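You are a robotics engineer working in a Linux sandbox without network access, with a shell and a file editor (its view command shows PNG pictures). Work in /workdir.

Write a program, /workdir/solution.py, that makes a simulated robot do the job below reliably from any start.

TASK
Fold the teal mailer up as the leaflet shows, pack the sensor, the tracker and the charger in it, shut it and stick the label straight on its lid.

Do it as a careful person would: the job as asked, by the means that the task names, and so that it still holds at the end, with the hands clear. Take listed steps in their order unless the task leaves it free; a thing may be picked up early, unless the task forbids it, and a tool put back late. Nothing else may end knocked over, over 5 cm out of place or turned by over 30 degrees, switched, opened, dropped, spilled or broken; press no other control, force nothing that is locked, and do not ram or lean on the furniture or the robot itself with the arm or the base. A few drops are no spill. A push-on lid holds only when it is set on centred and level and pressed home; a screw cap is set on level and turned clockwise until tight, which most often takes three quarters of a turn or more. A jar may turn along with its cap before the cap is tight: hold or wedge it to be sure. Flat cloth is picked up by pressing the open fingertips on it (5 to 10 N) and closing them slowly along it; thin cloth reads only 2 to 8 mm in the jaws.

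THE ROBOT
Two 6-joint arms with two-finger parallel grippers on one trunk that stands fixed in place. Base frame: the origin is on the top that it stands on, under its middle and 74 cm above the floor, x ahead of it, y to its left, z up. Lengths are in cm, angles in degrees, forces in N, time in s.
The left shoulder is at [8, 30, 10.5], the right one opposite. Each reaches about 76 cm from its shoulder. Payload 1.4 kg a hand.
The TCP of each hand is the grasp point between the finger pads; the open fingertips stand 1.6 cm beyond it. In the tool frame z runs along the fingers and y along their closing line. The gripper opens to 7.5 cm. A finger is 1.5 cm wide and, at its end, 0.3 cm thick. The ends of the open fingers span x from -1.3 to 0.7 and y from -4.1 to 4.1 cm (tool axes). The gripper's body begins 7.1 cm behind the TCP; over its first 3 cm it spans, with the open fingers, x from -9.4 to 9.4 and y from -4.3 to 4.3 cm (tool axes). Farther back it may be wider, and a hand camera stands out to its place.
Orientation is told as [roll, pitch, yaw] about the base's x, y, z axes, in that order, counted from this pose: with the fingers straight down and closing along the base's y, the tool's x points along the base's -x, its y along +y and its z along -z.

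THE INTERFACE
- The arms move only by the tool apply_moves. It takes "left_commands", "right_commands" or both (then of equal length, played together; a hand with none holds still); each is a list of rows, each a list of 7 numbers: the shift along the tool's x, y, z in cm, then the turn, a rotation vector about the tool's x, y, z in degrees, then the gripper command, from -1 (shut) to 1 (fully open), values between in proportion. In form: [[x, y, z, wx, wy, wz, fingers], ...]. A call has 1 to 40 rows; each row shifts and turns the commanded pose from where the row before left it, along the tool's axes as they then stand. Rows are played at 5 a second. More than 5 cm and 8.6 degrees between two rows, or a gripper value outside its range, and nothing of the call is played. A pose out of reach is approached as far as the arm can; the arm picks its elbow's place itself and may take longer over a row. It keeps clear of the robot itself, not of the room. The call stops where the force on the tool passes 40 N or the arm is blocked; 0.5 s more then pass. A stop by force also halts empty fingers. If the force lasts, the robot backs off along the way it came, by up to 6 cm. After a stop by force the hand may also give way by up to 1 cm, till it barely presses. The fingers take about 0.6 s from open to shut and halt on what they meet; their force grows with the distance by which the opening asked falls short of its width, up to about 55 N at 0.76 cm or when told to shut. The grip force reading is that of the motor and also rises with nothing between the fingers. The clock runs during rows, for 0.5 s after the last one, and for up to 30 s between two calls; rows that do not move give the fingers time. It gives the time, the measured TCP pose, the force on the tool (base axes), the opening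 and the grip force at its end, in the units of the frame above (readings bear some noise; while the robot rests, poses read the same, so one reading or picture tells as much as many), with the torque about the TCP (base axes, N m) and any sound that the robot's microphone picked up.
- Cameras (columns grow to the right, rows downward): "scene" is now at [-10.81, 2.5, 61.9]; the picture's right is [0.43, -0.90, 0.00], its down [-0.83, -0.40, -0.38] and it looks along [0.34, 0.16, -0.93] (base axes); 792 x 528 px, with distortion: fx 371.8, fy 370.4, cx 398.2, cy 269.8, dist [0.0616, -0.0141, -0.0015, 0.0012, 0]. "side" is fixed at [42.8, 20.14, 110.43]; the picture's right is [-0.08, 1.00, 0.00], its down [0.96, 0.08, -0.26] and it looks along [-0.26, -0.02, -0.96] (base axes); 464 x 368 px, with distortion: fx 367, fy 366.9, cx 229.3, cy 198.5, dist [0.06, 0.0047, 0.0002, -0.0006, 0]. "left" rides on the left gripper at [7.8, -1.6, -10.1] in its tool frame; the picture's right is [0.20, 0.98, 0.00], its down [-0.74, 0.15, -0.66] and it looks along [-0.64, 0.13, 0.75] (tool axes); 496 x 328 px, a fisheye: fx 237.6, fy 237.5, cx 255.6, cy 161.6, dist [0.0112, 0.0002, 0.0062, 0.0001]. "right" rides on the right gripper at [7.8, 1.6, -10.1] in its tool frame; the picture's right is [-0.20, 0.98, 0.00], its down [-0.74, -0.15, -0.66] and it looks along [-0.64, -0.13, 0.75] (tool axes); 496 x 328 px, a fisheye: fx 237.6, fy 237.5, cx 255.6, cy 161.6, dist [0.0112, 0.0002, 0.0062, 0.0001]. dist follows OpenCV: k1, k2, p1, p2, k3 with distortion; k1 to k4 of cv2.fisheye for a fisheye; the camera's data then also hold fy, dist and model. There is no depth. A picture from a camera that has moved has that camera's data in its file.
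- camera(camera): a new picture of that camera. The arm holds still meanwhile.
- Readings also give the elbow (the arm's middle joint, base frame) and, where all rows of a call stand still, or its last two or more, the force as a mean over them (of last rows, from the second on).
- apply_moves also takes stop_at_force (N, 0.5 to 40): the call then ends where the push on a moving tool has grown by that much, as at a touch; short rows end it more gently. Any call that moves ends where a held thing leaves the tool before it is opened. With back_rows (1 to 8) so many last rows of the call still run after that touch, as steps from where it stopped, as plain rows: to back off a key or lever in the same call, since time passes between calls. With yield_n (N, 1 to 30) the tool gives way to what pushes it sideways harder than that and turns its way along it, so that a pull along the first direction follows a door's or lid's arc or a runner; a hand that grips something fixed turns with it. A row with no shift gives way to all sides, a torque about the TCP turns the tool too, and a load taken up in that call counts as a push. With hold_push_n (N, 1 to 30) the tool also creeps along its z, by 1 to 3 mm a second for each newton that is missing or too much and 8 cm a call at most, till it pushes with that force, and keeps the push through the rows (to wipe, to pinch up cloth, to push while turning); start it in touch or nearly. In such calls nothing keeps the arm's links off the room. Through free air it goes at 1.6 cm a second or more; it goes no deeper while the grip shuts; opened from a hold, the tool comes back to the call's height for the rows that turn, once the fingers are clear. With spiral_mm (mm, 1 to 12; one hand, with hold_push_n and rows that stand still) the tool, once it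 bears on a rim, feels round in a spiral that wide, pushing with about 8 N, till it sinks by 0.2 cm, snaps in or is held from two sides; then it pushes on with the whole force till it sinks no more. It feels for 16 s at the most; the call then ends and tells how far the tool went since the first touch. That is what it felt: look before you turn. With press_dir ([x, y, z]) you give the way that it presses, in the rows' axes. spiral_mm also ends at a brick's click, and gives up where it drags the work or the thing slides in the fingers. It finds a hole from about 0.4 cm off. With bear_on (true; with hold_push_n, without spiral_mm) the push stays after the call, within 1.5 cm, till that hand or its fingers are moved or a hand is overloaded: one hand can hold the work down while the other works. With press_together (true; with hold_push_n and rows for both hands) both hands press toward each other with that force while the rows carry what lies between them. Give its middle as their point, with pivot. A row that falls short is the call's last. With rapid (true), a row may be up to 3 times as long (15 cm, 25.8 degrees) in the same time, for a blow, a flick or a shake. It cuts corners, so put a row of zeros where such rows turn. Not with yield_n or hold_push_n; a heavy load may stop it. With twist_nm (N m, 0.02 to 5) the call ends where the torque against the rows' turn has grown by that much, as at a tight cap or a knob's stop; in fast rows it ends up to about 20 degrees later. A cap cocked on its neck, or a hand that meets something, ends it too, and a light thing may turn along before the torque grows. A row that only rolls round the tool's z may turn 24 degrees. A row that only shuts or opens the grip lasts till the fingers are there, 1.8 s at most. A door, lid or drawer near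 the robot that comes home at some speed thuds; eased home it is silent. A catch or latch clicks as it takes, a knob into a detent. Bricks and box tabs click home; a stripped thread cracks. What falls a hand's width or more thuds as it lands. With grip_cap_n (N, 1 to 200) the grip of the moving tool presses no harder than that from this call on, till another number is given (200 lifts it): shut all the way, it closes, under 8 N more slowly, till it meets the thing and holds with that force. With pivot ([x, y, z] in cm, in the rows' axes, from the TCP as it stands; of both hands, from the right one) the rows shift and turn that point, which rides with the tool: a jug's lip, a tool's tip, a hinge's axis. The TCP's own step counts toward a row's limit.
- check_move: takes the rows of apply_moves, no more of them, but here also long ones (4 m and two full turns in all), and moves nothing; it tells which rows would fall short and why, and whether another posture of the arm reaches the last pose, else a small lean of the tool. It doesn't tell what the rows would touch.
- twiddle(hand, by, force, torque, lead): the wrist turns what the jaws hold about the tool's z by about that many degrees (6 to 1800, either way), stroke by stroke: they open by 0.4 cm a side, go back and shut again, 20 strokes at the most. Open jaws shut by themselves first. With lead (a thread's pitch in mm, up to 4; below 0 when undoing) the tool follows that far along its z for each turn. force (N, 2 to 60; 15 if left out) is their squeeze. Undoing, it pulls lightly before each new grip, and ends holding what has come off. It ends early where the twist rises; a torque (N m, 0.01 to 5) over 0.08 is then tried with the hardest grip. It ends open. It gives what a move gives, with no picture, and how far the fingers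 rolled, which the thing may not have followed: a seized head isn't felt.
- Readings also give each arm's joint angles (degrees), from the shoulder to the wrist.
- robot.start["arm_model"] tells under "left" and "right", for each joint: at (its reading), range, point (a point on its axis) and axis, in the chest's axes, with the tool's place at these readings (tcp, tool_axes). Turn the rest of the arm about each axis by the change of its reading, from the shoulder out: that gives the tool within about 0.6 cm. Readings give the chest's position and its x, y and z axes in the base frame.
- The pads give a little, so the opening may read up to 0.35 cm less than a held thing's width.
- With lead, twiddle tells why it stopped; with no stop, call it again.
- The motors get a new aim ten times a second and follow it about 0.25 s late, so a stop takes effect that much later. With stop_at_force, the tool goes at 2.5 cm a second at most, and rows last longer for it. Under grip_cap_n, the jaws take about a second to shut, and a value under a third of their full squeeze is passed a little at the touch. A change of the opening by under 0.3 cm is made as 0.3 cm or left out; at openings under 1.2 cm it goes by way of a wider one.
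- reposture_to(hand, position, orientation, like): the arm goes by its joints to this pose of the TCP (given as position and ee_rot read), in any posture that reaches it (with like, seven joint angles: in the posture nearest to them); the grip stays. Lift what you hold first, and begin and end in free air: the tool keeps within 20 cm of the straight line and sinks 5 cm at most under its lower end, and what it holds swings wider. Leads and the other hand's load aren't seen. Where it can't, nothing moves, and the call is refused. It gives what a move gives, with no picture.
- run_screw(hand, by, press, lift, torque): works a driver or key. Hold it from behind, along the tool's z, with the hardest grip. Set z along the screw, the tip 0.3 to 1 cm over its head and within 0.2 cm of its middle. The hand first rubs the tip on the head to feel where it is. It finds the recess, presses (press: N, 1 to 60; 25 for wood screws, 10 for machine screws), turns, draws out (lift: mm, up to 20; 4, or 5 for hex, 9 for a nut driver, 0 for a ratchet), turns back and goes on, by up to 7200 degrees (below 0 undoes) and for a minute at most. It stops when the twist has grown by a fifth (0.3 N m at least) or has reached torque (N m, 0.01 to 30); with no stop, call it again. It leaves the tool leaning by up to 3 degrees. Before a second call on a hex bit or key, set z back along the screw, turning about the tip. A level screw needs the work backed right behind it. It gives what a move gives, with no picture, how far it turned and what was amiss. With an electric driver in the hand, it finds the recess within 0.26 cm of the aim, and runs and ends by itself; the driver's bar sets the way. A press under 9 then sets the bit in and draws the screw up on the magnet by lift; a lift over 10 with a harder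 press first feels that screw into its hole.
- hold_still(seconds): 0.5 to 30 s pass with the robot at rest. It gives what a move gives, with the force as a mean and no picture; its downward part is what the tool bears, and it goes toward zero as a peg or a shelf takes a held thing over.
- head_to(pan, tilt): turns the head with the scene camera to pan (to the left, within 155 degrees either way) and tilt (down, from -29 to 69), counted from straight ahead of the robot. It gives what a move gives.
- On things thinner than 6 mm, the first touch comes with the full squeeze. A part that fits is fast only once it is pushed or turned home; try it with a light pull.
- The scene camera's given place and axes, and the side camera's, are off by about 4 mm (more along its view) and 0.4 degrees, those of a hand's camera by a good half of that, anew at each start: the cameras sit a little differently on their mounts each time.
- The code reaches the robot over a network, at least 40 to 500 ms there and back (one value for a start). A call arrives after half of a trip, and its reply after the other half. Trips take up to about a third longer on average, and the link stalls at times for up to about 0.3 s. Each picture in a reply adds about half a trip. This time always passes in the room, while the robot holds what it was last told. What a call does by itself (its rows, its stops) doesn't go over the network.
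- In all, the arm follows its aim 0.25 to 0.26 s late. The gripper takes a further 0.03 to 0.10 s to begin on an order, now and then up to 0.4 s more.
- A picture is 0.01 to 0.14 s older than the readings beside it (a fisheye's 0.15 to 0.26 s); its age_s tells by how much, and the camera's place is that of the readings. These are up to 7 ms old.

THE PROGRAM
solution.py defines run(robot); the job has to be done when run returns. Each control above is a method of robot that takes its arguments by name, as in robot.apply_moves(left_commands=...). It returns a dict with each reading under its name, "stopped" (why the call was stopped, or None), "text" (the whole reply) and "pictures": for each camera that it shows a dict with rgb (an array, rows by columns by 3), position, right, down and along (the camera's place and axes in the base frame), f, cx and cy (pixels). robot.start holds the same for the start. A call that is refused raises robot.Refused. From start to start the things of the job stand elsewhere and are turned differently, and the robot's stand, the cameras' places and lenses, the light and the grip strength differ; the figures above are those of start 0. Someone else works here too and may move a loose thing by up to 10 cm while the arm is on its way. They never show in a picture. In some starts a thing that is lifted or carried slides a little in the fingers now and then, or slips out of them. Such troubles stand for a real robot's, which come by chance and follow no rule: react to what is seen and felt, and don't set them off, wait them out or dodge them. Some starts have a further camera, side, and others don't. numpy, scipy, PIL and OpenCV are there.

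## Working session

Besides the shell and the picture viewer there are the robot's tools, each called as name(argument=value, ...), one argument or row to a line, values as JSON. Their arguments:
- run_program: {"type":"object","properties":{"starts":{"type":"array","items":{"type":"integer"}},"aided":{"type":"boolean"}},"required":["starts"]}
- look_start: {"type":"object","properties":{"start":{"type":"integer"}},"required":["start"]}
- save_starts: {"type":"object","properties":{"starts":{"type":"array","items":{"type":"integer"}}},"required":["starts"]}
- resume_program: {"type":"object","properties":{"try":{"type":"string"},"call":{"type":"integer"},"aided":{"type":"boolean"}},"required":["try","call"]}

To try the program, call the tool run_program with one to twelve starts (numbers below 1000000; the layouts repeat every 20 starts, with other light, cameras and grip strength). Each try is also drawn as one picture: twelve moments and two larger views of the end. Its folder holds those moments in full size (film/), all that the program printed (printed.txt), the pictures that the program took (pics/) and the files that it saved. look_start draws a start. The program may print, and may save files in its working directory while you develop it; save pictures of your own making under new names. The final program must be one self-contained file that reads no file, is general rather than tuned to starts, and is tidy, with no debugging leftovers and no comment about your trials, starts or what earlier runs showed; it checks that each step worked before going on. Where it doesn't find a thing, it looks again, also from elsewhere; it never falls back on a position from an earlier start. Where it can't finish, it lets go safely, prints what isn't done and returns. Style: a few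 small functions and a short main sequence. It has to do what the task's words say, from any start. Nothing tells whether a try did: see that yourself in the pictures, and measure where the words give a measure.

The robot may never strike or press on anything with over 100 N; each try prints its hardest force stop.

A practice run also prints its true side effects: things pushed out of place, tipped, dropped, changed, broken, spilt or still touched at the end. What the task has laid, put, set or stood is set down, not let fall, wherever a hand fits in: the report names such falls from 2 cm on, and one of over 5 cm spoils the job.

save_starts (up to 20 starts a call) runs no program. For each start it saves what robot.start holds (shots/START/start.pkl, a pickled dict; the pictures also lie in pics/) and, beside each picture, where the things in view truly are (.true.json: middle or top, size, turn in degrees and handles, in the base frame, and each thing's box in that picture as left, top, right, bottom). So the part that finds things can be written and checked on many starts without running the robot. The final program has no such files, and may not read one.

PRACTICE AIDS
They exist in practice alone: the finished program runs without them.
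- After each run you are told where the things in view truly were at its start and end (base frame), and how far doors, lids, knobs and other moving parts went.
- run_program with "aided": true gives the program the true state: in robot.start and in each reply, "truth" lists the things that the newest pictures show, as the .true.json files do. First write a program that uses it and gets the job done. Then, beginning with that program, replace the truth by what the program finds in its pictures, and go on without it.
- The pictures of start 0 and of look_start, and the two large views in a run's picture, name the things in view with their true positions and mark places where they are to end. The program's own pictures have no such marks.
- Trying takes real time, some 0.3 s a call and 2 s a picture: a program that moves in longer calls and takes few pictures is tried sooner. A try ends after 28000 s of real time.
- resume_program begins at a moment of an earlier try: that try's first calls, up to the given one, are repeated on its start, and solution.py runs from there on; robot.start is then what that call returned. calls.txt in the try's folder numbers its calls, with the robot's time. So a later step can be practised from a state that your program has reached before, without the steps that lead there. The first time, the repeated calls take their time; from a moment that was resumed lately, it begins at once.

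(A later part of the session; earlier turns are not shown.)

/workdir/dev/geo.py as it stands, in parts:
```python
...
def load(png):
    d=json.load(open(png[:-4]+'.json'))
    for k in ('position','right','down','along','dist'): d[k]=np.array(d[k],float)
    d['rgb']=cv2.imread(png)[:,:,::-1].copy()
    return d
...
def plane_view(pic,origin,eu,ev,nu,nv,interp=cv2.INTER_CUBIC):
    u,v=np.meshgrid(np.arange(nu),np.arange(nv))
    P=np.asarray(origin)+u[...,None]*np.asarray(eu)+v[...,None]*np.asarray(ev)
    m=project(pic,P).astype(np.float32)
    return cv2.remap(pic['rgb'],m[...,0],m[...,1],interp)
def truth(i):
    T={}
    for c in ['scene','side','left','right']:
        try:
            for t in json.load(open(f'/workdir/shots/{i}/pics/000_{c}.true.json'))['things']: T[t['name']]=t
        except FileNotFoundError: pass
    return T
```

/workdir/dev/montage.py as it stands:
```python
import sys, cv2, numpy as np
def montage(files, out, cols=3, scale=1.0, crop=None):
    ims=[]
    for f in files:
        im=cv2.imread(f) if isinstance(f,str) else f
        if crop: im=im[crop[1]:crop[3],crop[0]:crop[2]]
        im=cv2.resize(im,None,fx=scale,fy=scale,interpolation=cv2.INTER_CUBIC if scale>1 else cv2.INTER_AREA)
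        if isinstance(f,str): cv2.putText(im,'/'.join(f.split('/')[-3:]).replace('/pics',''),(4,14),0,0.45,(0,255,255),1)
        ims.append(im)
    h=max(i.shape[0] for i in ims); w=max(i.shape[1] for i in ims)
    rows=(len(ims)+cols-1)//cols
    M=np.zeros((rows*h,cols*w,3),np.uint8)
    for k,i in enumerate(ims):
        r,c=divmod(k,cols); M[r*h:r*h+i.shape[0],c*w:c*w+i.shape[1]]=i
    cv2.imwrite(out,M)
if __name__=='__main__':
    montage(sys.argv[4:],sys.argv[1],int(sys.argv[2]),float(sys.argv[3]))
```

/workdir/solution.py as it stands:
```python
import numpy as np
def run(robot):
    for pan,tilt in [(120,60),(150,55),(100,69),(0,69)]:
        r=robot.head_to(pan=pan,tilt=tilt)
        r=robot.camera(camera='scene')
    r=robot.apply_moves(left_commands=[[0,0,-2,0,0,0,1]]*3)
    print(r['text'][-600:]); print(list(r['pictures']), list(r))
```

View /workdir/view/leaf.png

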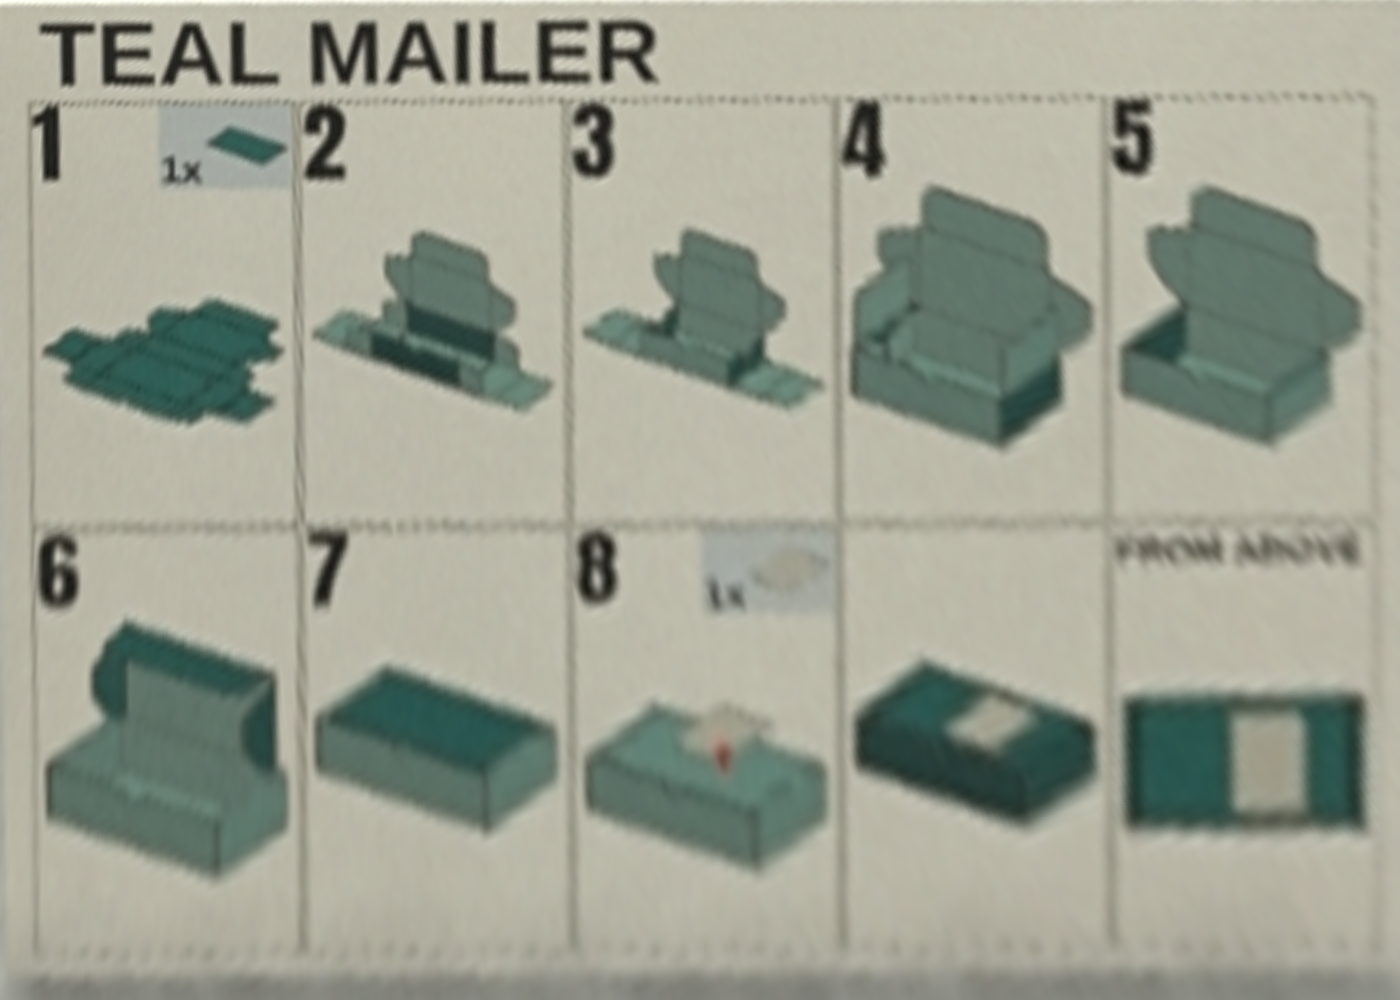

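```bash
cd /workdir; python3 - <<'E'
import sys; sys.path.insert(0,'dev')
from geo import *
ims=[]
S=30 # px/cm
def view(p,T):
    c=np.array(T['teal mailer']['centre'],float); c[2]=0.3
    ax=np.array(T['teal mailer right outer wall']['axis'] if 'teal mailer right outer wall' in T else [0,0,0],float)
    a=np.radians(T['teal mailer']['yaw']-90)
    ex=np.array([np.cos(a),np.sin(a),0]); ey=np.array([-np.sin(a),np.cos(a),0])
    # image: up = +ex, left=+ey
    return plane_view(p,c+14*ex+26*ey,-ey/S,-ex/S,52*S,45*S)
T=truth(11)
im=view(load('runs/003_start11/pics/008_scene.png'),T)
im2=view(load('runs/003_start11/pics/006_scene.png'),T)
im=im.copy()
for k in range(-25,26,1):
    x=int((26-k)*S); cv2.line(im,(x,0),(x,12 if k%5 else 25),(255,255,0),1)
    if k%5==0: cv2.putText(im,str(k),(x-10,40),0,0.5,(255,255,0),1)
for k in range(-30,14,1):
    y=int((14-k)*S); cv2.line(im,(0,y),(12 if k%5 else 25,y),(255,255,0),1)
    if k%5==0: cv2.putText(im,str(k),(28,y+5),0,0.5,(255,255,0),1)
cv2.imwrite('view/b1.png',im[:,:,::-1])
# collect the parts in the blank frame
import collections
D=collections.defaultdict(list)
for i in range(20):
    T=truth(i); c=np.array(T['teal mailer']['centre']); a=np.radians(T['teal mailer']['yaw']-90)
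    R=Rot.from_rotvec([0,0,a]).as_matrix()
    for n,t in T.items():
        if 'pivot' in t:
            D[n].append(np.r_[(np.array(t['centre'])-c)@R,(np.array(t['pivot'])-c)@R,np.array(t['axis'])@R,((np.array(t['handles'][0])-c)@R if 'handles' in t else [np.nan]*3),t['shut_open']])
np.set_printoptions(precision=2,suppress=True,linewidth=200)
for n,v in D.items(): print(n.ljust(32),len(v),np.mean(v,0))
E
```

```text
teal mailer right front ear      20 [ 8.69 11.97  0.    8.89  9.46  0.    1.   -0.    0.    8.31 13.92  0.   90.    0.  ]
teal mailer front wall           20 [ 8.77 -0.04  0.    5.65 -0.01  0.   -0.   -1.    0.     nan   nan   nan 90.    0.  ]
teal mailer right outer wall     20 [ 0.02 12.99  0.    0.02  9.82  0.    1.   -0.    0.     nan   nan   nan 90.    0.  ]
teal mailer right wall top       19 [ 0.03 16.48  0.    0.02 16.12  0.    1.   -0.    0.     nan   nan   nan 90.    0.  ]
teal mailer right inner wall     19 [ 0.04 19.92  0.    0.02 16.8   0.    1.   -0.    0.    0.03 22.22  0.   90.    0.  ]
teal mailer left front ear       20 [  8.65 -12.     0.     8.87  -9.5    0.    -1.     0.     0.     8.26 -13.95   0.    90.     0.  ]
teal mailer right back ear       15 [-8.64 11.99  0.   -8.85  9.49  0.    1.    0.    0.   -8.25 13.93  0.   90.    0.  ]
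teal mailer back wall            18 [-8.81 -0.01  0.   -5.64  0.    0.    0.    1.    0.     nan   nan   nan 90.    0.  ]
teal mailer left outer wall      18 [ -0.02 -13.02   0.    -0.01  -9.84   0.    -1.     0.     0.      nan    nan    nan  90.     0.  ]
teal mailer left inner wall      14 [ -0.04 -19.92   0.    -0.05 -16.82   0.    -1.     0.     0.    -0.05 -22.25   0.    90.     0.  ]
teal mailer left wall top        13 [ -0.   -16.48   0.    -0.01 -16.12   0.    -1.    -0.     0.      nan    nan    nan  90.     0.  ]
teal mailer right lid wing       3 [-17.49  11.02   0.   -17.27   8.65   0.     1.    -0.     0.   -18.62  13.27   0.    90.     0.  ]
```

View /workdir/view/b1.png

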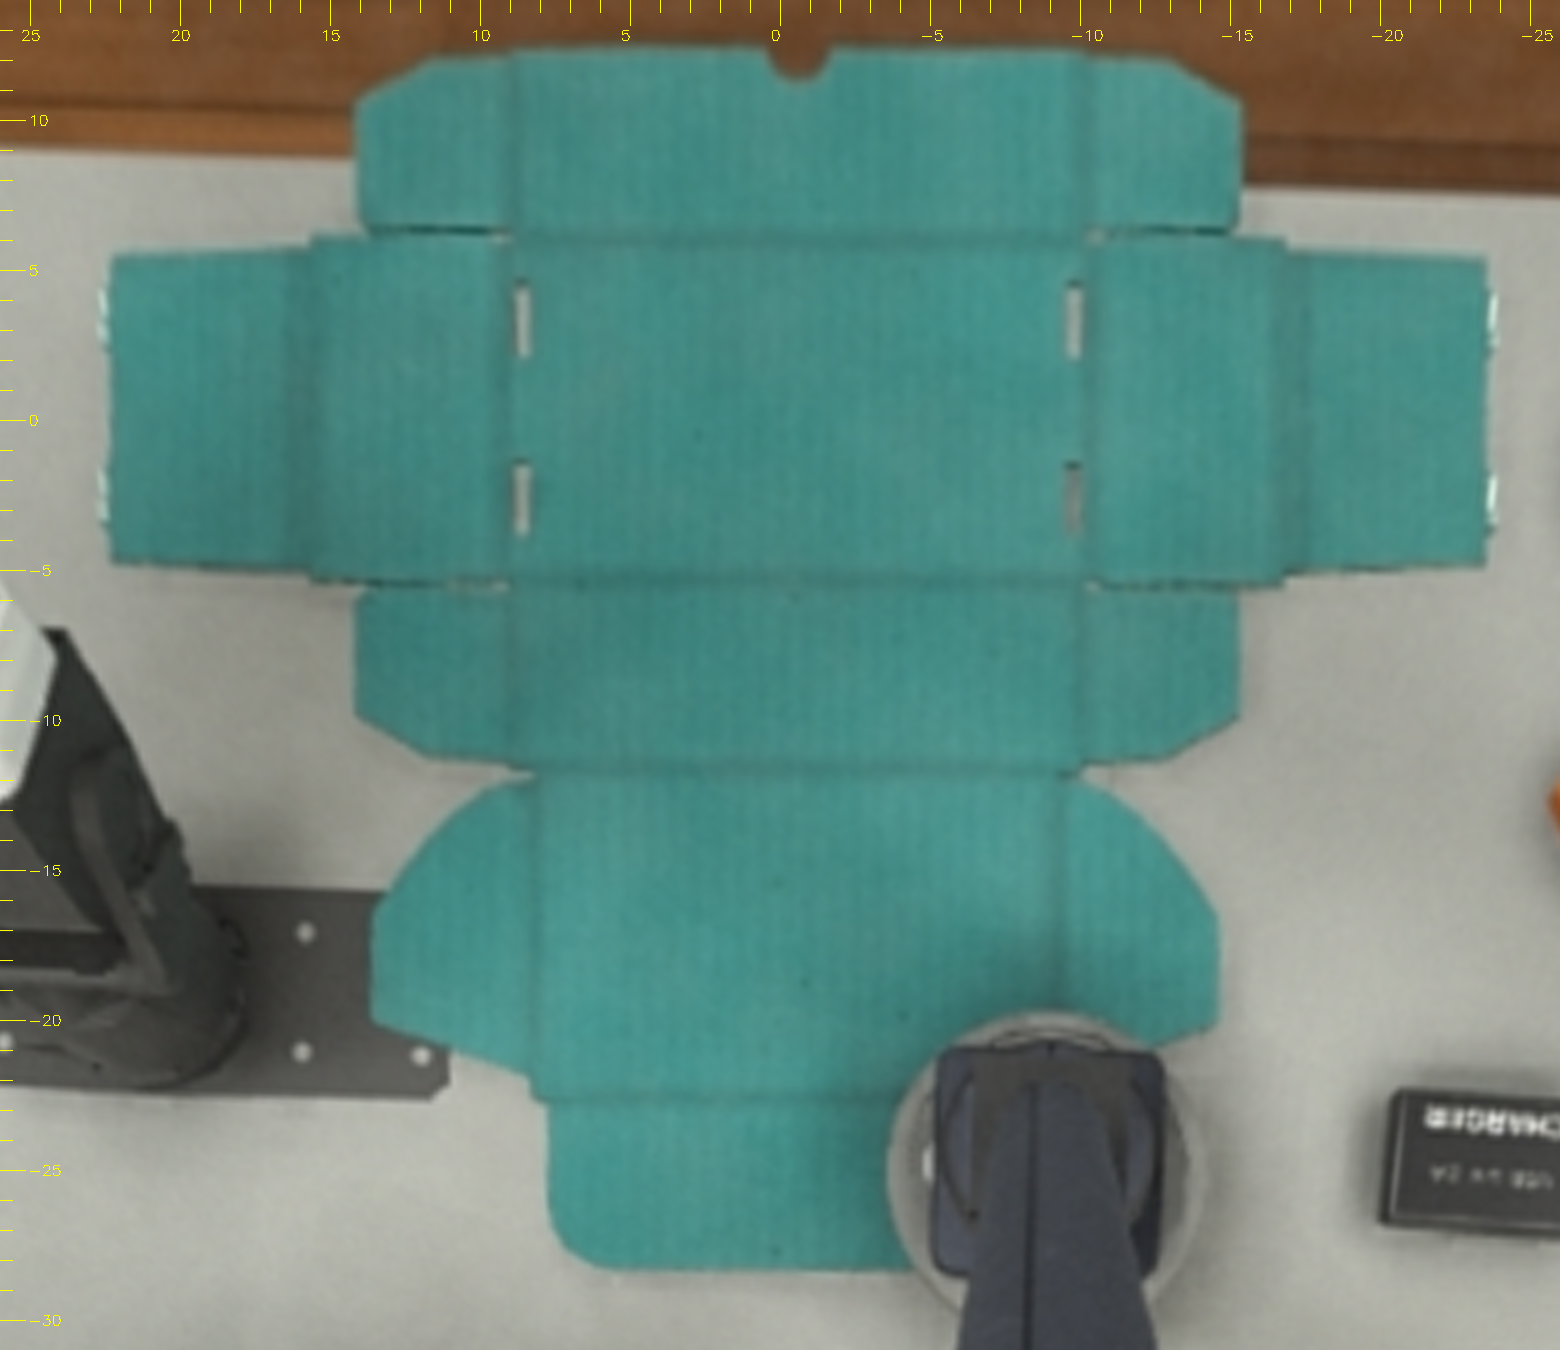

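```bash
cd /workdir
cat > dev/kin.py <<'E'
import numpy as np, pickle
from scipy.spatial.transform import Rotation as Rot
DOWN=np.diag([-1.,1,-1])
def ori(rpy): return Rot.from_euler('xyz',rpy,degrees=True).as_matrix()@DOWN
def rpy(R): return Rot.from_matrix(R@DOWN).as_euler('xyz',degrees=True)
J=[0,1,3,4,5,6]
def rod(a,t):
    K=np.array([[0,-a[2],a[1]],[a[2],0,-a[0]],[-a[1],a[0],0]])
    return np.eye(3)+np.sin(t)*K+(1-np.cos(t))*K@K
class Kin:
    def __init__(s,m,chest=(0,0,10.5)):
        s.at=np.array(m['at'])[J]; s.rng=np.array(m['range'])[J]
        s.pt=np.array(m['point'])[J]+chest; s.ax=np.array(m['axis'])[J]; s.ax/=np.linalg.norm(s.ax,axis=1,keepdims=True)
        s.p=np.array(m['tcp'])+chest; s.R=Rot.from_matrix(np.array(m['tool_axes']).T).as_matrix()
    def fk(s,q):
        R=np.eye(3); t=np.zeros(3); P=[];A=[]
        for i in range(6):
            P.append(R@s.pt[i]+t); A.append(R@s.ax[i])
            r=rod(s.ax[i],np.radians(q[i]-s.at[i]))
            t=t+R@(s.pt[i]-r@s.pt[i]); R=R@r
        return R@s.p+t,R@s.R,np.array(P),np.array(A)
    def ik(s,p,R,q0=None,n=60):
        q=np.array(s.at if q0 is None else q0,float)
        for _ in range(n):
            pp,RR,P,A=s.fk(q)
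            e=np.r_[p-pp,15*Rot.from_matrix(R@RR.T).as_rotvec()]
            if np.linalg.norm(e)<0.02: break
            Jm=np.vstack([np.cross(A,pp-P).T,15*A.T])
            dq=np.degrees(Jm.T@np.linalg.solve(Jm@Jm.T+0.5*np.eye(6),e))
            dq*=min(1,20/np.abs(dq).max())
            q=np.clip(q+dq,s.rng[:,0],s.rng[:,1])
        return q,np.linalg.norm(e)
def arms(i=0):
    st=pickle.load(open(f'/workdir/shots/{i}/start.pkl','rb'))
    return {h:Kin(st['arm_model'][h]) for h in ('left','right')}
E
python3 - <<'E'
import sys; sys.path.insert(0,'dev')
from kin import *
np.set_printoptions(precision=2,suppress=True,linewidth=200)
A=arms()
for h in A:
    k=A[h]; p,R,P,Ax=k.fk([0,0,90,0,90,0]); print(h,p,'\n',R,'\n',P,'\n',Ax)
k=A['right']
# radial reach map: tool pitched by t from vertical (positive = fingers pointing outward)
for t in (-40,-20,0,20,40,60,90):
    print('tilt',t)
    for z in (1.6,8,14,20,28):
        ok=[r for r in range(4,80,2) if k.ik(np.array([6+r,-30,z]),ori([0,-t,0]))[1]<0.1]
        print('   z',z,(min(ok),max(ok)) if ok else None)
E
python3 -c "import mujoco" 2>&1 | tail -1; pip list 2>/dev/null | head -30; which gcc g++
```

```text
left [56.53 30.   38.51] 
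 [[ 0. -0.  1.]
 [-0.  1.  0.]
 [-1. -0.  0.]] 
 [[ 6.   30.    6.41]
 [ 8.   30.   10.5 ]
 [ 8.   30.   36.91]
 [32.49 29.99 42.91]
 [39.9  30.   46.86]
 [43.42 30.   42.91]] 
 [[ 0.  0. -1.]
 [ 0.  1.  0.]
 [ 0.  1.  0.]
 [ 0.  1.  0.]
 [-0.  0.  1.]
 [-1. -0. -0.]]
right [ 56.53 -30.    38.51] 
 [[ 0.  0.  1.]
 [ 0.  1. -0.]
 [-1.  0.  0.]] 
 [[  6.   -30.     6.41]
 [  8.   -30.    10.5 ]
 [  8.   -30.    36.9 ]
 [ 32.5  -30.    42.9 ]
 [ 39.9  -30.    46.85]
 [ 43.43 -30.    42.9 ]] 
 [[ 0.  0.  1.]
 [-0.  1.  0.]
 [-0.  1. -0.]
 [-0.  1.  0.]
 [ 0. -0. -1.]
 [ 1. -0.  0.]]
tilt -40
   z 1.6 (4, 24)
   z 8 (4, 14)
   z 14 None
   z 20 None
   z 28 None
tilt -20
   z 1.6 (4, 34)
   z 8 (4, 28)
   z 14 None
   z 20 None
   z 28 None
tilt 0
   z 1.6 (4, 46)
   z 8 (4, 42)
   z 14 (10, 36)
   z 20 None
   z 28 None
tilt 20
   z 1.6 (4, 54)
   z 8 (4, 52)
   z 14 (6, 48)
   z 20 (12, 44)
   z 28 None
tilt 40
   z 1.6 (12, 64)
   z 8 (6, 62)
   z 14 (4, 58)
   z 20 (6, 54)
   z 28 (12, 48)
tilt 60
   z 1.6 (26, 70)
   z 8 (18, 70)
   z 14 (12, 68)
   z 20 (4, 64)
   z 28 (4, 60)
tilt 90
   z 1.6 (52, 76)
   z 8 (38, 76)
   z 14 (30, 76)
   z 20 (22, 74)
   z 28 (14, 72)which: no gcc in (/usr/local/sbin:/usr/local/bin:/usr/sbin:/usr/bin:/sbin:/bin)
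which: no g++ in (/usr/local/sbin:/usr/local/bin:/usr/sbin:/usr/bin:/sbin:/bin)
```

```bash
cd /workdir; python3 -c "
import importlib.metadata as m
print(sorted((d.metadata['Name'],d.version) for d in m.distributions()))"; python3 -c "import mujoco; print(mujoco.__version__)"
```

```text
[('PyOpenGL', '3.1.10'), ('absl-py', '2.2.2'), ('etils', '1.12.0'), ('fsspec', '2024.12.0'), ('glfw', '2.10.0'), ('importlib_resources', '6.4.4'), ('mujoco', '3.10.0'), ('numpy', '2.3.5'), ('opencv-python-headless', '4.12.0.88'), ('pillow', '12.3.0'), ('scipy', '1.16.1'), ('typing_extensions', '4.15.0'), ('zipp', '3.21.0')]
3.10.0
```

```bash
cd /workdir; cat > dev/lib0.py <<'E'
import numpy as np, cv2, pickle
from scipy.spatial.transform import Rotation as Rot
np.set_printoptions(precision=2,suppress=True,linewidth=200)
DOWN=np.diag([-1.,1,-1])
def ori(rpy): return Rot.from_euler('xyz',rpy,degrees=True).as_matrix()@DOWN
def rpy(R): return Rot.from_matrix(R@DOWN).as_euler('xyz',degrees=True)
class Bot:
    def __init__(s,robot):
        s.robot=robot; s.r=robot.start; s.cmd={}; s.g={}
        for h in ('left','right'):
            s.cmd[h]=s.meas(h); s.g[h]=1 if s.r[h+'_gripper_width']>7 else -1
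    def meas(s,h): return np.array(s.r[h+'_position']),ori(s.r[h+'_ee_rot'])
    def rows(s,h,p,R,g,n):
        p0,R0=s.cmd[h]; w=Rot.from_matrix(R0.T@R).as_rotvec(); out=[]; Rk=R0
        for k in range(n):
            out.append([*(Rk.T@(p-p0)/n),*np.degrees(w/n),g]); Rk=Rk@Rot.from_rotvec(w/n).as_matrix()
        return [[float(x) for x in r] for r in out]
    def go(s,step=4,turn=8,**kw):
        T={h:kw.pop(h) for h in ('left','right') if h in kw}
        n=1
        for h,(p,R,g) in T.items():
            n=max(n,int(np.ceil(np.linalg.norm(p-s.cmd[h][0])/step)),int(np.ceil(np.degrees(Rot.from_matrix(s.cmd[h][1].T@R).magnitude())/turn)))
        rows={h+'_commands':s.rows(h,np.array(p,float),R,g,n) for h,(p,R,g) in T.items()}
        for a in range(0,n,40):
            s.r=s.robot.apply_moves(**{k:v[a:a+40] for k,v in rows.items()},**kw)
        for h,(p,R,g) in T.items():
            s.cmd[h]=(np.array(p,float),R); s.g[h]=g; s.show(h)
        return s.r
    def show(s,h):
        p,R=s.meas(h); pc,Rc=s.cmd[h]
        extra=[f'{k}: {v}' for k,v in s.r.items() if 'reach' in k or 'sound' in k or 'heard' in k]
        print(s.r['clock'],h[0],'cmd',pc,'err',p-pc,np.degrees(Rot.from_matrix(R@Rc.T).as_rotvec()).round(1),'F',s.r[h+'_ft_force'],'w',s.r[h+'_gripper_width'],s.r['stopped'] or '',*extra)
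    def pic(s,c):
        r=s.robot.camera(camera=c); s.truth=r.get('truth'); return r['pictures'][c]
E
cat > dev/exp.py <<'E'
def run(robot):
    b=Bot(robot)
    robot.head_to(pan=0,tilt=69)
    for i in range(4):
        b.go(left=(*b.cmd['left'],1),right=(*b.cmd['right'],1))
    b.go(left=([34,12,14],ori([0,-30,-35]),1),right=([34,-12,14],ori([0,-30,35]),1))
    for i in range(3):
        b.go(left=(*b.cmd['left'],1),right=(*b.cmd['right'],1))
    b.pic('scene'); b.pic('left'); b.pic('right')
    # right camera looks at the left gripper from the side
    b.go(left=([36,6,14],ori([0,-25,0]),1),right=([36,-8,18],ori([0,-35,80]),1))
    b.pic('right'); b.pic('scene'); b.pic('side')
    b.go(left=([36,6,14],ori([0,-25,0]),-1))
    b.pic('right'); b.pic('left')
    b.go(left=([36,6,14],ori([0,-25,-90]),1))
    b.pic('right'); b.pic('scene')
    b.go(left=([36,6,14],ori([0,-25,-90]),-1))
    b.pic('right'); b.pic('scene')
    b.go(left=([36,6,14],ori([0,-80,0]),1),right=([36,-8,18],ori([0,-35,80]),1))
    b.pic('right'); b.pic('scene')
E
cat dev/lib0.py dev/exp.py > solution.py
```

```text
(no output)
```

run_program(
  starts=[11],
  aided=true,
)

```text
start 11: the program ran to its end; ended at 22 s after 28 calls; force stops 0; side effects: none; picture: runs/004_start11/film.png
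truly, at the start (base frame, cm): teal mailer middle [25.8, 9.1, 0.2], turned 92.0 degrees; sensor middle [24.7, -21.1, 0.9], turned 88.0 degrees; teal mailer inside top [25.4, 9.1, 0.3], turned 92.0 degrees; tracker middle [13.4, -19.8, 0.9], turned 118.0 degrees; charger middle [1.3, -14.4, 0.9], turned 87.0 degrees; label middle [13.2, 53.2, 7.5], turned 119.0 degrees; teal mailer right front ear middle [34.1, 21.3, 0.2], turned to -0.0 degrees (shut 90.0, open 0.0); teal mailer right inner wall middle [25.3, 29.0, 0.2], turned to 0.0 degrees (shut 90.0, open 0.0); teal mailer right wall top middle [25.4, 25.6, 0.2], turned to 0.0 degrees (shut 90.0, open 0.0); teal mailer right outer wall middle [25.5, 22.1, 0.2], turned to -0.0 degrees (shut 90.0, open 0.0); teal mailer front wall middle [34.6, 9.3, 0.2], turned to -0.0 degrees (shut 90.0, open 0.0); teal mailer left inner wall middle [26.4, -10.8, 0.2], turned to 0.0 degrees (shut 90.0, open 0.0); teal mailer right back ear middle [16.8, 20.8, 0.2], turned to 0.0 degrees (shut 90.0, open 0.0); teal mailer left wall top middle [26.3, -7.4, 0.2], turned to 0.0 degrees (shut 90.0, open 0.0); teal mailer left front ear middle [34.8, -2.6, 0.2], turned to -0.0 degrees (shut 90.0, open 0.0); teal mailer left outer wall middle [26.2, -3.9, 0.2], turned to -0.0 degrees (shut 90.0, open 0.0)
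truly, at the end (base frame, cm): teal mailer middle [25.8, 9.1, 0.2], turned 92.0 degrees; sensor middle [24.7, -21.1, 0.9], turned 88.0 degrees; teal mailer inside top [25.4, 9.1, 0.3], turned 92.0 degrees; tracker middle [13.4, -19.8, 0.9], turned 118.0 degrees; charger middle [1.3, -14.4, 0.9], turned 87.0 degrees; label middle [13.2, 53.2, 7.5], turned 119.0 degrees; teal mailer front wall middle [34.6, 9.3, 0.2], turned to -0.0 degrees (shut 90.0, open 0.0); teal mailer left front ear middle [34.8, -2.6, 0.2], turned to -0.0 degrees (shut 90.0, open 0.0); teal mailer left wall top middle [26.3, -7.4, 0.2], turned to 0.0 degrees (shut 90.0, open 0.0); teal mailer left inner wall middle [26.4, -10.8, 0.2], turned to 0.0 degrees (shut 90.0, open 0.0); teal mailer left outer wall middle [26.2, -3.9, 0.2], turned to -0.0 degrees (shut 90.0, open 0.0); teal mailer right front ear middle [34.1, 21.3, 0.2], turned to -0.0 degrees (shut 90.0, open 0.0); teal mailer back wall middle [17.0, 8.8, 0.2], turned to -0.0 degrees (shut 90.0, open 0.0); teal mailer right outer wall middle [25.5, 22.1, 0.2], turned to -0.0 degrees (shut 90.0, open 0.0); teal mailer left back ear middle [17.5, -3.1, 0.2], turned to 0.0 degrees (shut 90.0, open 0.0); teal mailer right wall top middle [25.4, 25.6, 0.2], turned to 0.0 degrees (shut 90.0, open 0.0)
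truly, parts that move: teal mailer right front ear turns from 90 (shut) to 0 (open) degrees: -0 at the start, -0 to -0 on the way, -0 at the end; teal mailer right inner wall turns from 90 (shut) to 0 (open) degrees: 0 at the start, 0 to 0 on the way, 0 at the end; teal mailer right wall top turns from 90 (shut) to 0 (open) degrees: 0 at the start, 0 to 0 on the way, 0 at the end; teal mailer right outer wall turns from 90 (shut) to 0 (open) degrees: -0 at the start, -0 to -0 on the way, -0 at the end; teal mailer front wall turns from 90 (shut) to 0 (open) degrees: -0 at the start, -0 to -0 on the way, -0 at the end; teal mailer left inner wall turns from 90 (shut) to 0 (open) degrees: 0 at the start, 0 to 0 on the way, 0 at the end; teal mailer right back ear turns from 90 (shut) to 0 (open) degrees: 0 at the start, 0 to 0 on the way, 0 at the end; teal mailer left wall top turns from 90 (shut) to 0 (open) degrees: 0 at the start, 0 to 0 on the way, 0 at the end
2.1 l cmd [39.46 29.35 11.76] err [-0.01 -0.02  0.  ] [0. 0. 0.] F [-0.9, 0.1, -0.4] w 7.51 
2.1 r cmd [ 39.81 -29.42  12.13] err [ 0.01  0.02 -0.01] [0. 0. 0.] F [0.3, 0.3, 1.8] w 7.51 
2.9 l cmd [39.46 29.35 11.76] err [-0.01 -0.02  0.  ] [0. 0. 0.] F [0.0, -0.1, 0.2] w 7.51 
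2.9 r cmd [ 39.81 -29.42  12.13] err [ 0.01  0.02 -0.01] [0. 0. 0.] F [-0.3, -0.1, 0.2] w 7.51 
3.7 l cmd [39.46 29.35 11.76] err [-0.01 -0.02  0.  ] [0. 0. 0.] F [0.3, 0.4, -0.4] w 7.51 
3.7 r cmd [ 39.81 -29.42  12.13] err [ 0.01  0.02 -0.01] [0. 0. 0.] F [0.2, 0.7, -0.5] w 7.51 
4.5 l cmd [39.46 29.35 11.76] err [-0.01 -0.02  0.  ] [0. 0. 0.] F [-0.3, -0.2, -0.3] w 7.51 
4.5 r cmd [ 39.81 -29.42  12.13] err [ 0.01  0.02 -0.01] [0. 0. 0.] F [0.5, 0.2, -0.5] w 7.51 
6.3 l cmd [34. 12. 14.] err [-0.53  0.01 -0.19] [0.  2.7 0.3] F [3.2, -3.4, 2.6] w 7.51 
6.3 r cmd [ 34. -12.  14.] err [-0.66 -0.02 -0.29] [-0.1  2.7 -0.4] F [3.2, 2.3, 1.4] w 7.51 
7.1 l cmd [34. 12. 14.] err [-0.12 -0.15 -0.07] [-0.1  1.4  0.3] F [4.3, -1.8, 3.5] w 7.51 
7.1 r cmd [ 34. -12.  14.] err [-0.16  0.25 -0.1 ] [ 0.4  1.4 -0.5] F [3.6, 2.1, 1.7] w 7.51 
7.9 l cmd [34. 12. 14.] err [-0.13 -0.14 -0.08] [-0.   1.5  0.3] F [4.3, -2.4, 2.7] w 7.51 
7.9 r cmd [ 34. -12.  14.] err [-0.17  0.25 -0.1 ] [ 0.4  1.4 -0.5] F [4.5, 2.5, 1.2] w 7.51 
8.7 l cmd [34. 12. 14.] err [-0.13 -0.14 -0.09] [-0.   1.5  0.3] F [4.5, -2.1, 3.2] w 7.51 
8.7 r cmd [ 34. -12.  14.] err [-0.17  0.24 -0.11] [ 0.4  1.3 -0.5] F [3.9, 2.1, 3.4] w 7.51 
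11.0 l cmd [36.  6. 14.] err [ 0.02 -0.05 -0.02] [-1.1 -0.2 -2.2] F [-3.0, 4.7, -4.5] w 7.51 
11.0 r cmd [36. -8. 18.] err [ 0.14  0.03 -0.02] [-0.2 -1.  -2.5] F [-5.8, -0.8, -2.8] w 7.51 
12.6 l cmd [36.  6. 14.] err [-0.15  0.21  0.  ] [-0.6  0.2 -0.3] F [-3.5, 5.1, -3.1] w 0.0 
16.0 l cmd [36.  6. 14.] err [-0.01  0.13 -0.01] [ 0.4 -0.7  2.4] F [-6.4, 2.7, -3.8] w 7.51 
17.5 l cmd [36.  6. 14.] err [-0.24  0.14  0.01] [ 0.3 -0.5  0.3] F [-6.4, 2.3, -2.6] w 0.0 
21.1 l cmd [36.  6. 14.] err [ 0.08 -0.14  0.24] [ 1.1  0.9 -1.7] F [0.2, 0.3, 2.9] w 7.51 
21.1 r cmd [36. -8. 18.] err [-0.11 -0.07 -0.01] [-0.4 -0.9 -0.8] F [-5.8, -1.0, -3.1] w 7.51
```

```bash
cd /workdir; cd runs/004_start11/pics; ls *.png | tr '\n' ' '; cd /workdir; python3 dev/montage.py view/m1.png 3 1.3 $(ls runs/004_start11/pics/*{right,left}.png | grep -v 000_ | sort); python3 dev/montage.py view/m2.png 2 1.1 $(ls runs/004_start11/pics/*scene.png | grep -v 000_ | sort | head -4)
```

```text
000_left.png 000_right.png 000_scene.png 000_side.png 011_scene.png 012_left.png 013_right.png 015_right.png 016_scene.png 017_side.png 019_right.png 020_left.png 022_right.png 023_scene.png 025_right.png 026_scene.png 028_right.png 029_scene.png 
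```

View /workdir/view/m1.png

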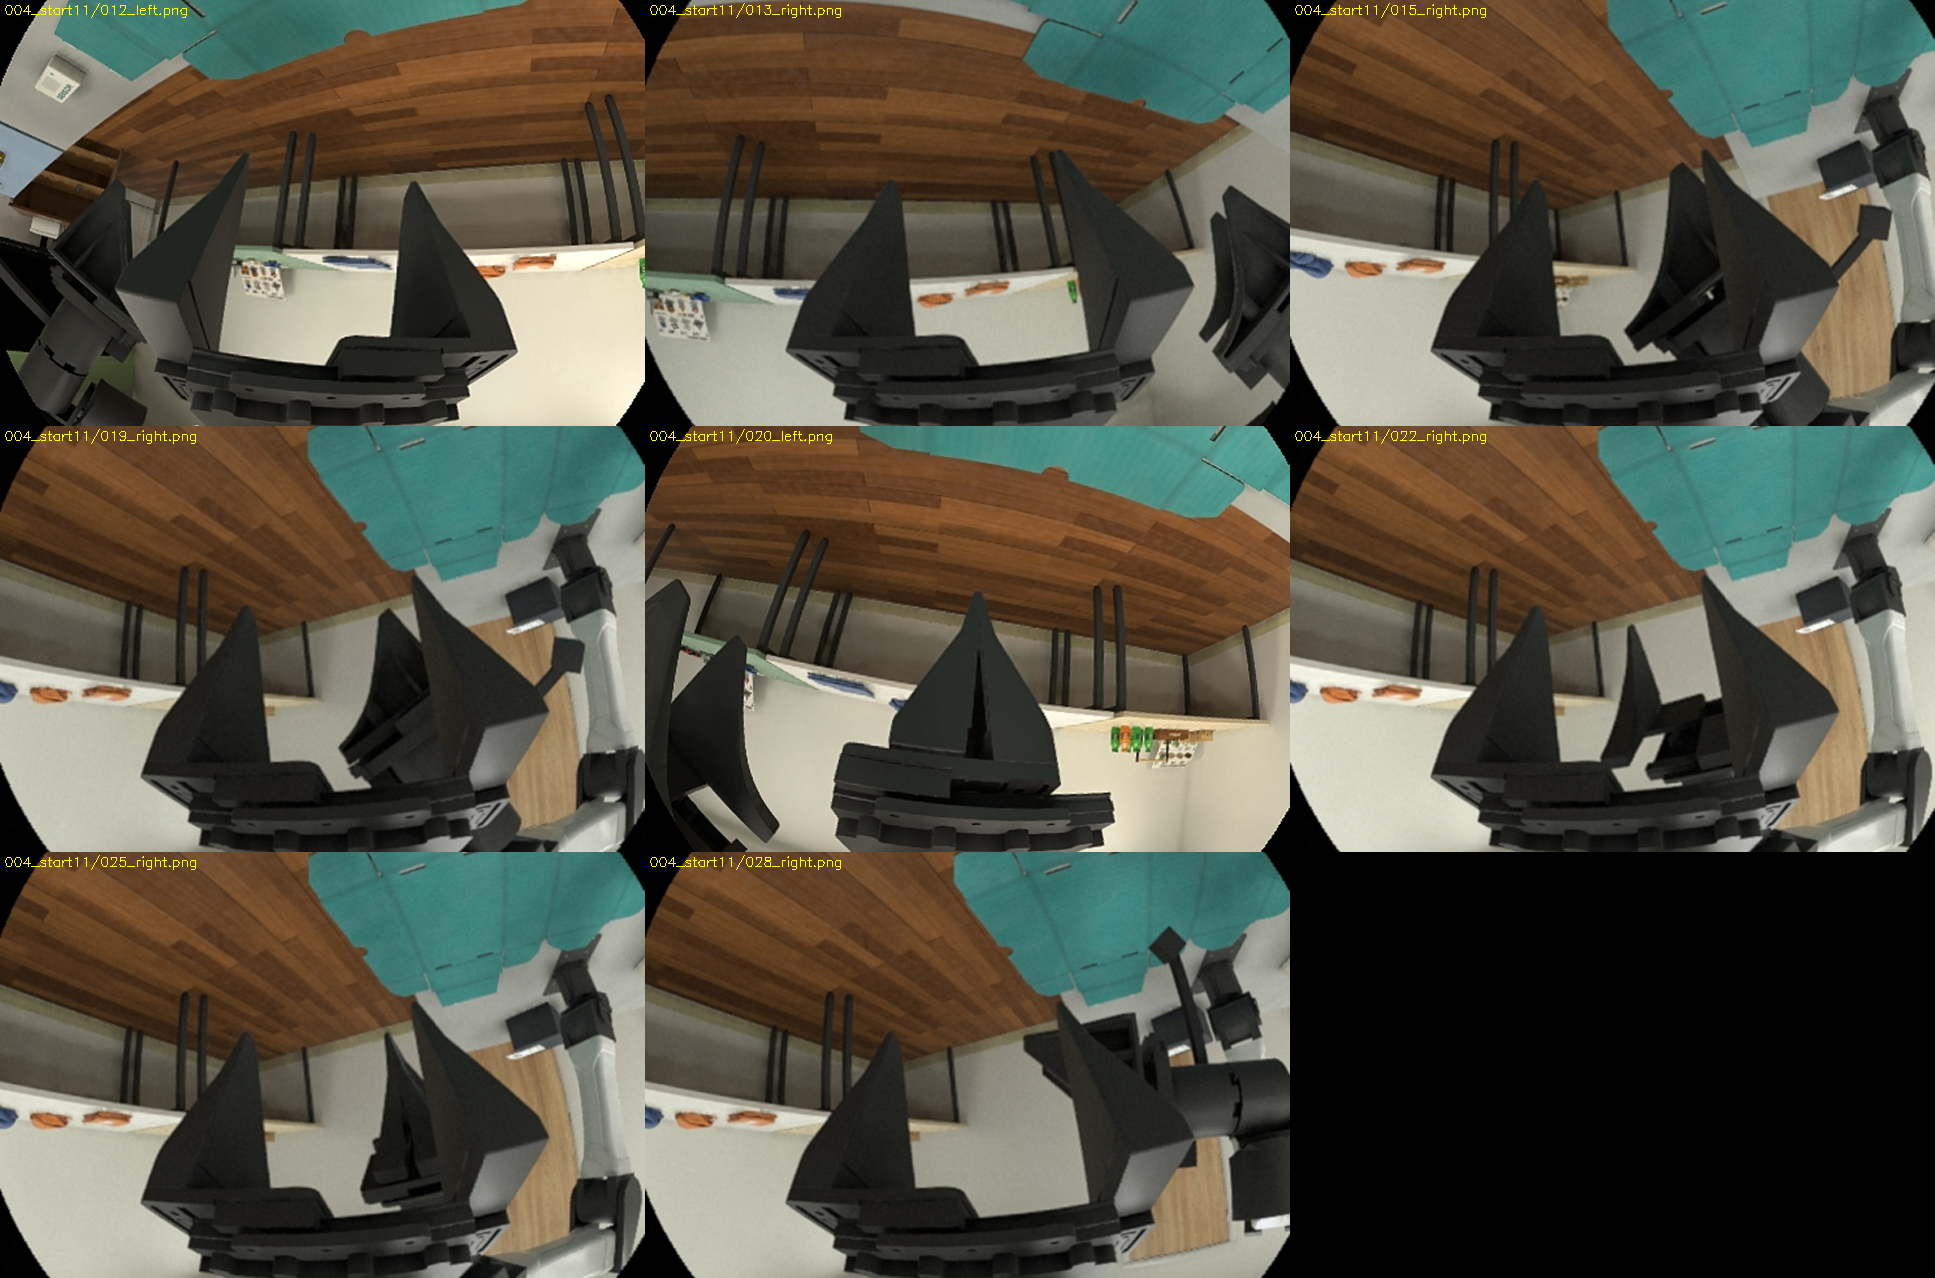

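View /workdir/view/m2.png

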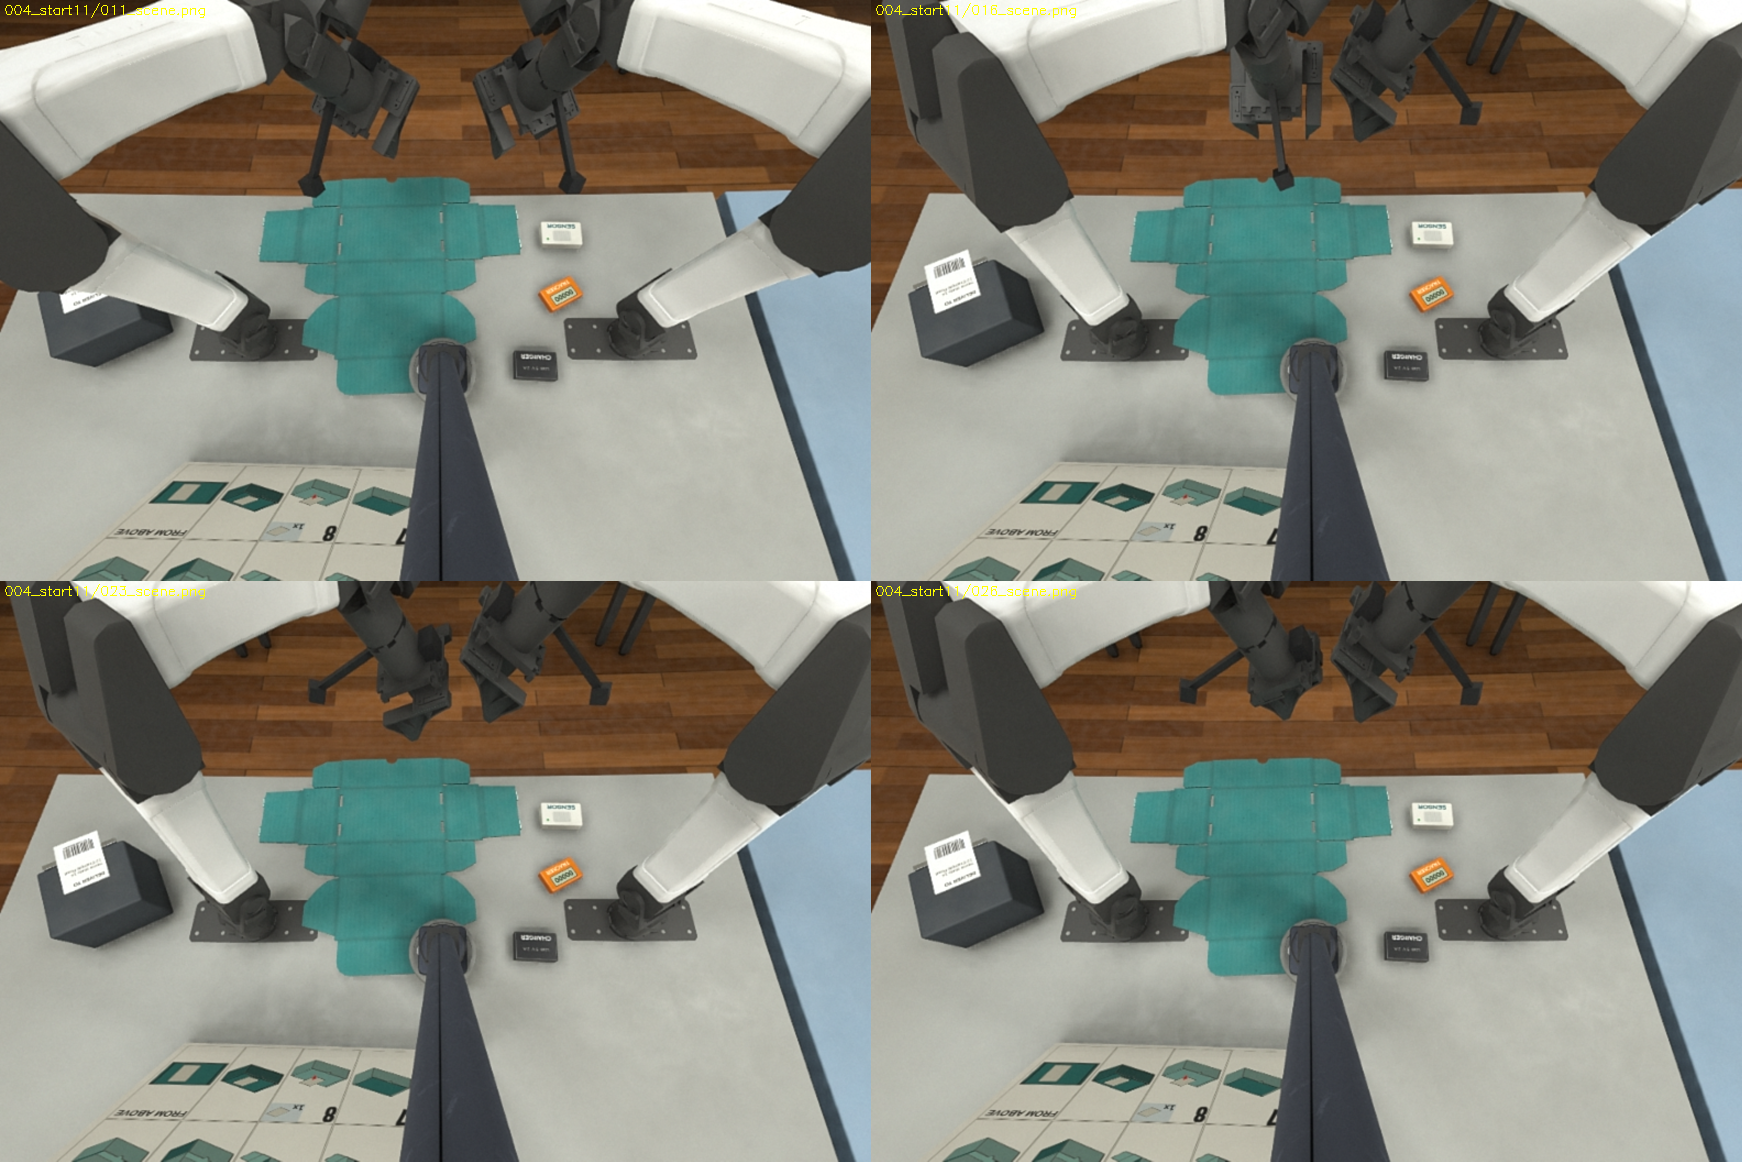

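```bash
cd /workdir; cat > dev/exp.py <<'E'
def run(robot):
    b=Bot(robot)
    robot.head_to(pan=0,tilt=69)
    # show the left gripper to the scene camera, side on and face on
    b.go(right=([30,-35,14],ori([0,-20,0]),1))
    for name,p,R,g in [('a',[22,0,30],ori([0,-90,-60])@Rot.from_euler('z',90,degrees=True).as_matrix(),-1),
                       ('b',[22,0,30],ori([0,-90,-60])@Rot.from_euler('z',-90,degrees=True).as_matrix(),-1),
                       ('c',[22,0,30],ori([0,-90,-60]),-1),
                       ('d',[22,0,30],ori([0,-90,-60]),1)]:
        b.go(left=(p,R,g)); b.go(left=(p,R,g))
        pickle.dump((b.pic('scene'),b.meas('left')),open(name+'.pkl','wb'))
    b.go(left=([34,30,12],ori([0,-20,0]),1))
    # reach checks close to the bases
    for h,s in (('left',1),('right',-1)):
      for p,e in [([20,16,2],[0,-20,-45]),([14,16,2],[0,-20,-60]),([10,12,2],[0,-20,-75]),([20,30,2],[0,-20,0]),([16,30,2],[0,0,0]),([14,24,2],[0,0,-30]),([2,13,2],[0,-10,-90]),([1,12,2],[0,0,-90]),([4,9,2],[0,0,-90]),([0,15,2],[0,0,-90]),([8,8,8],[0,-30,-80]),([22,-10,2],[0,-40,-60])]:
        p=np.array(p)*[1,s,1]; R=ori(np.array(e)*[s,1,s])
        r=robot.check_move(**{h+'_commands':b.rows(h,p,R,1,1)})
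        if h=='left': print(p,e,r['text'][:260].replace('\n',' | '))
E
cat dev/lib0.py dev/exp.py > solution.py
```

```text
(no output)
```

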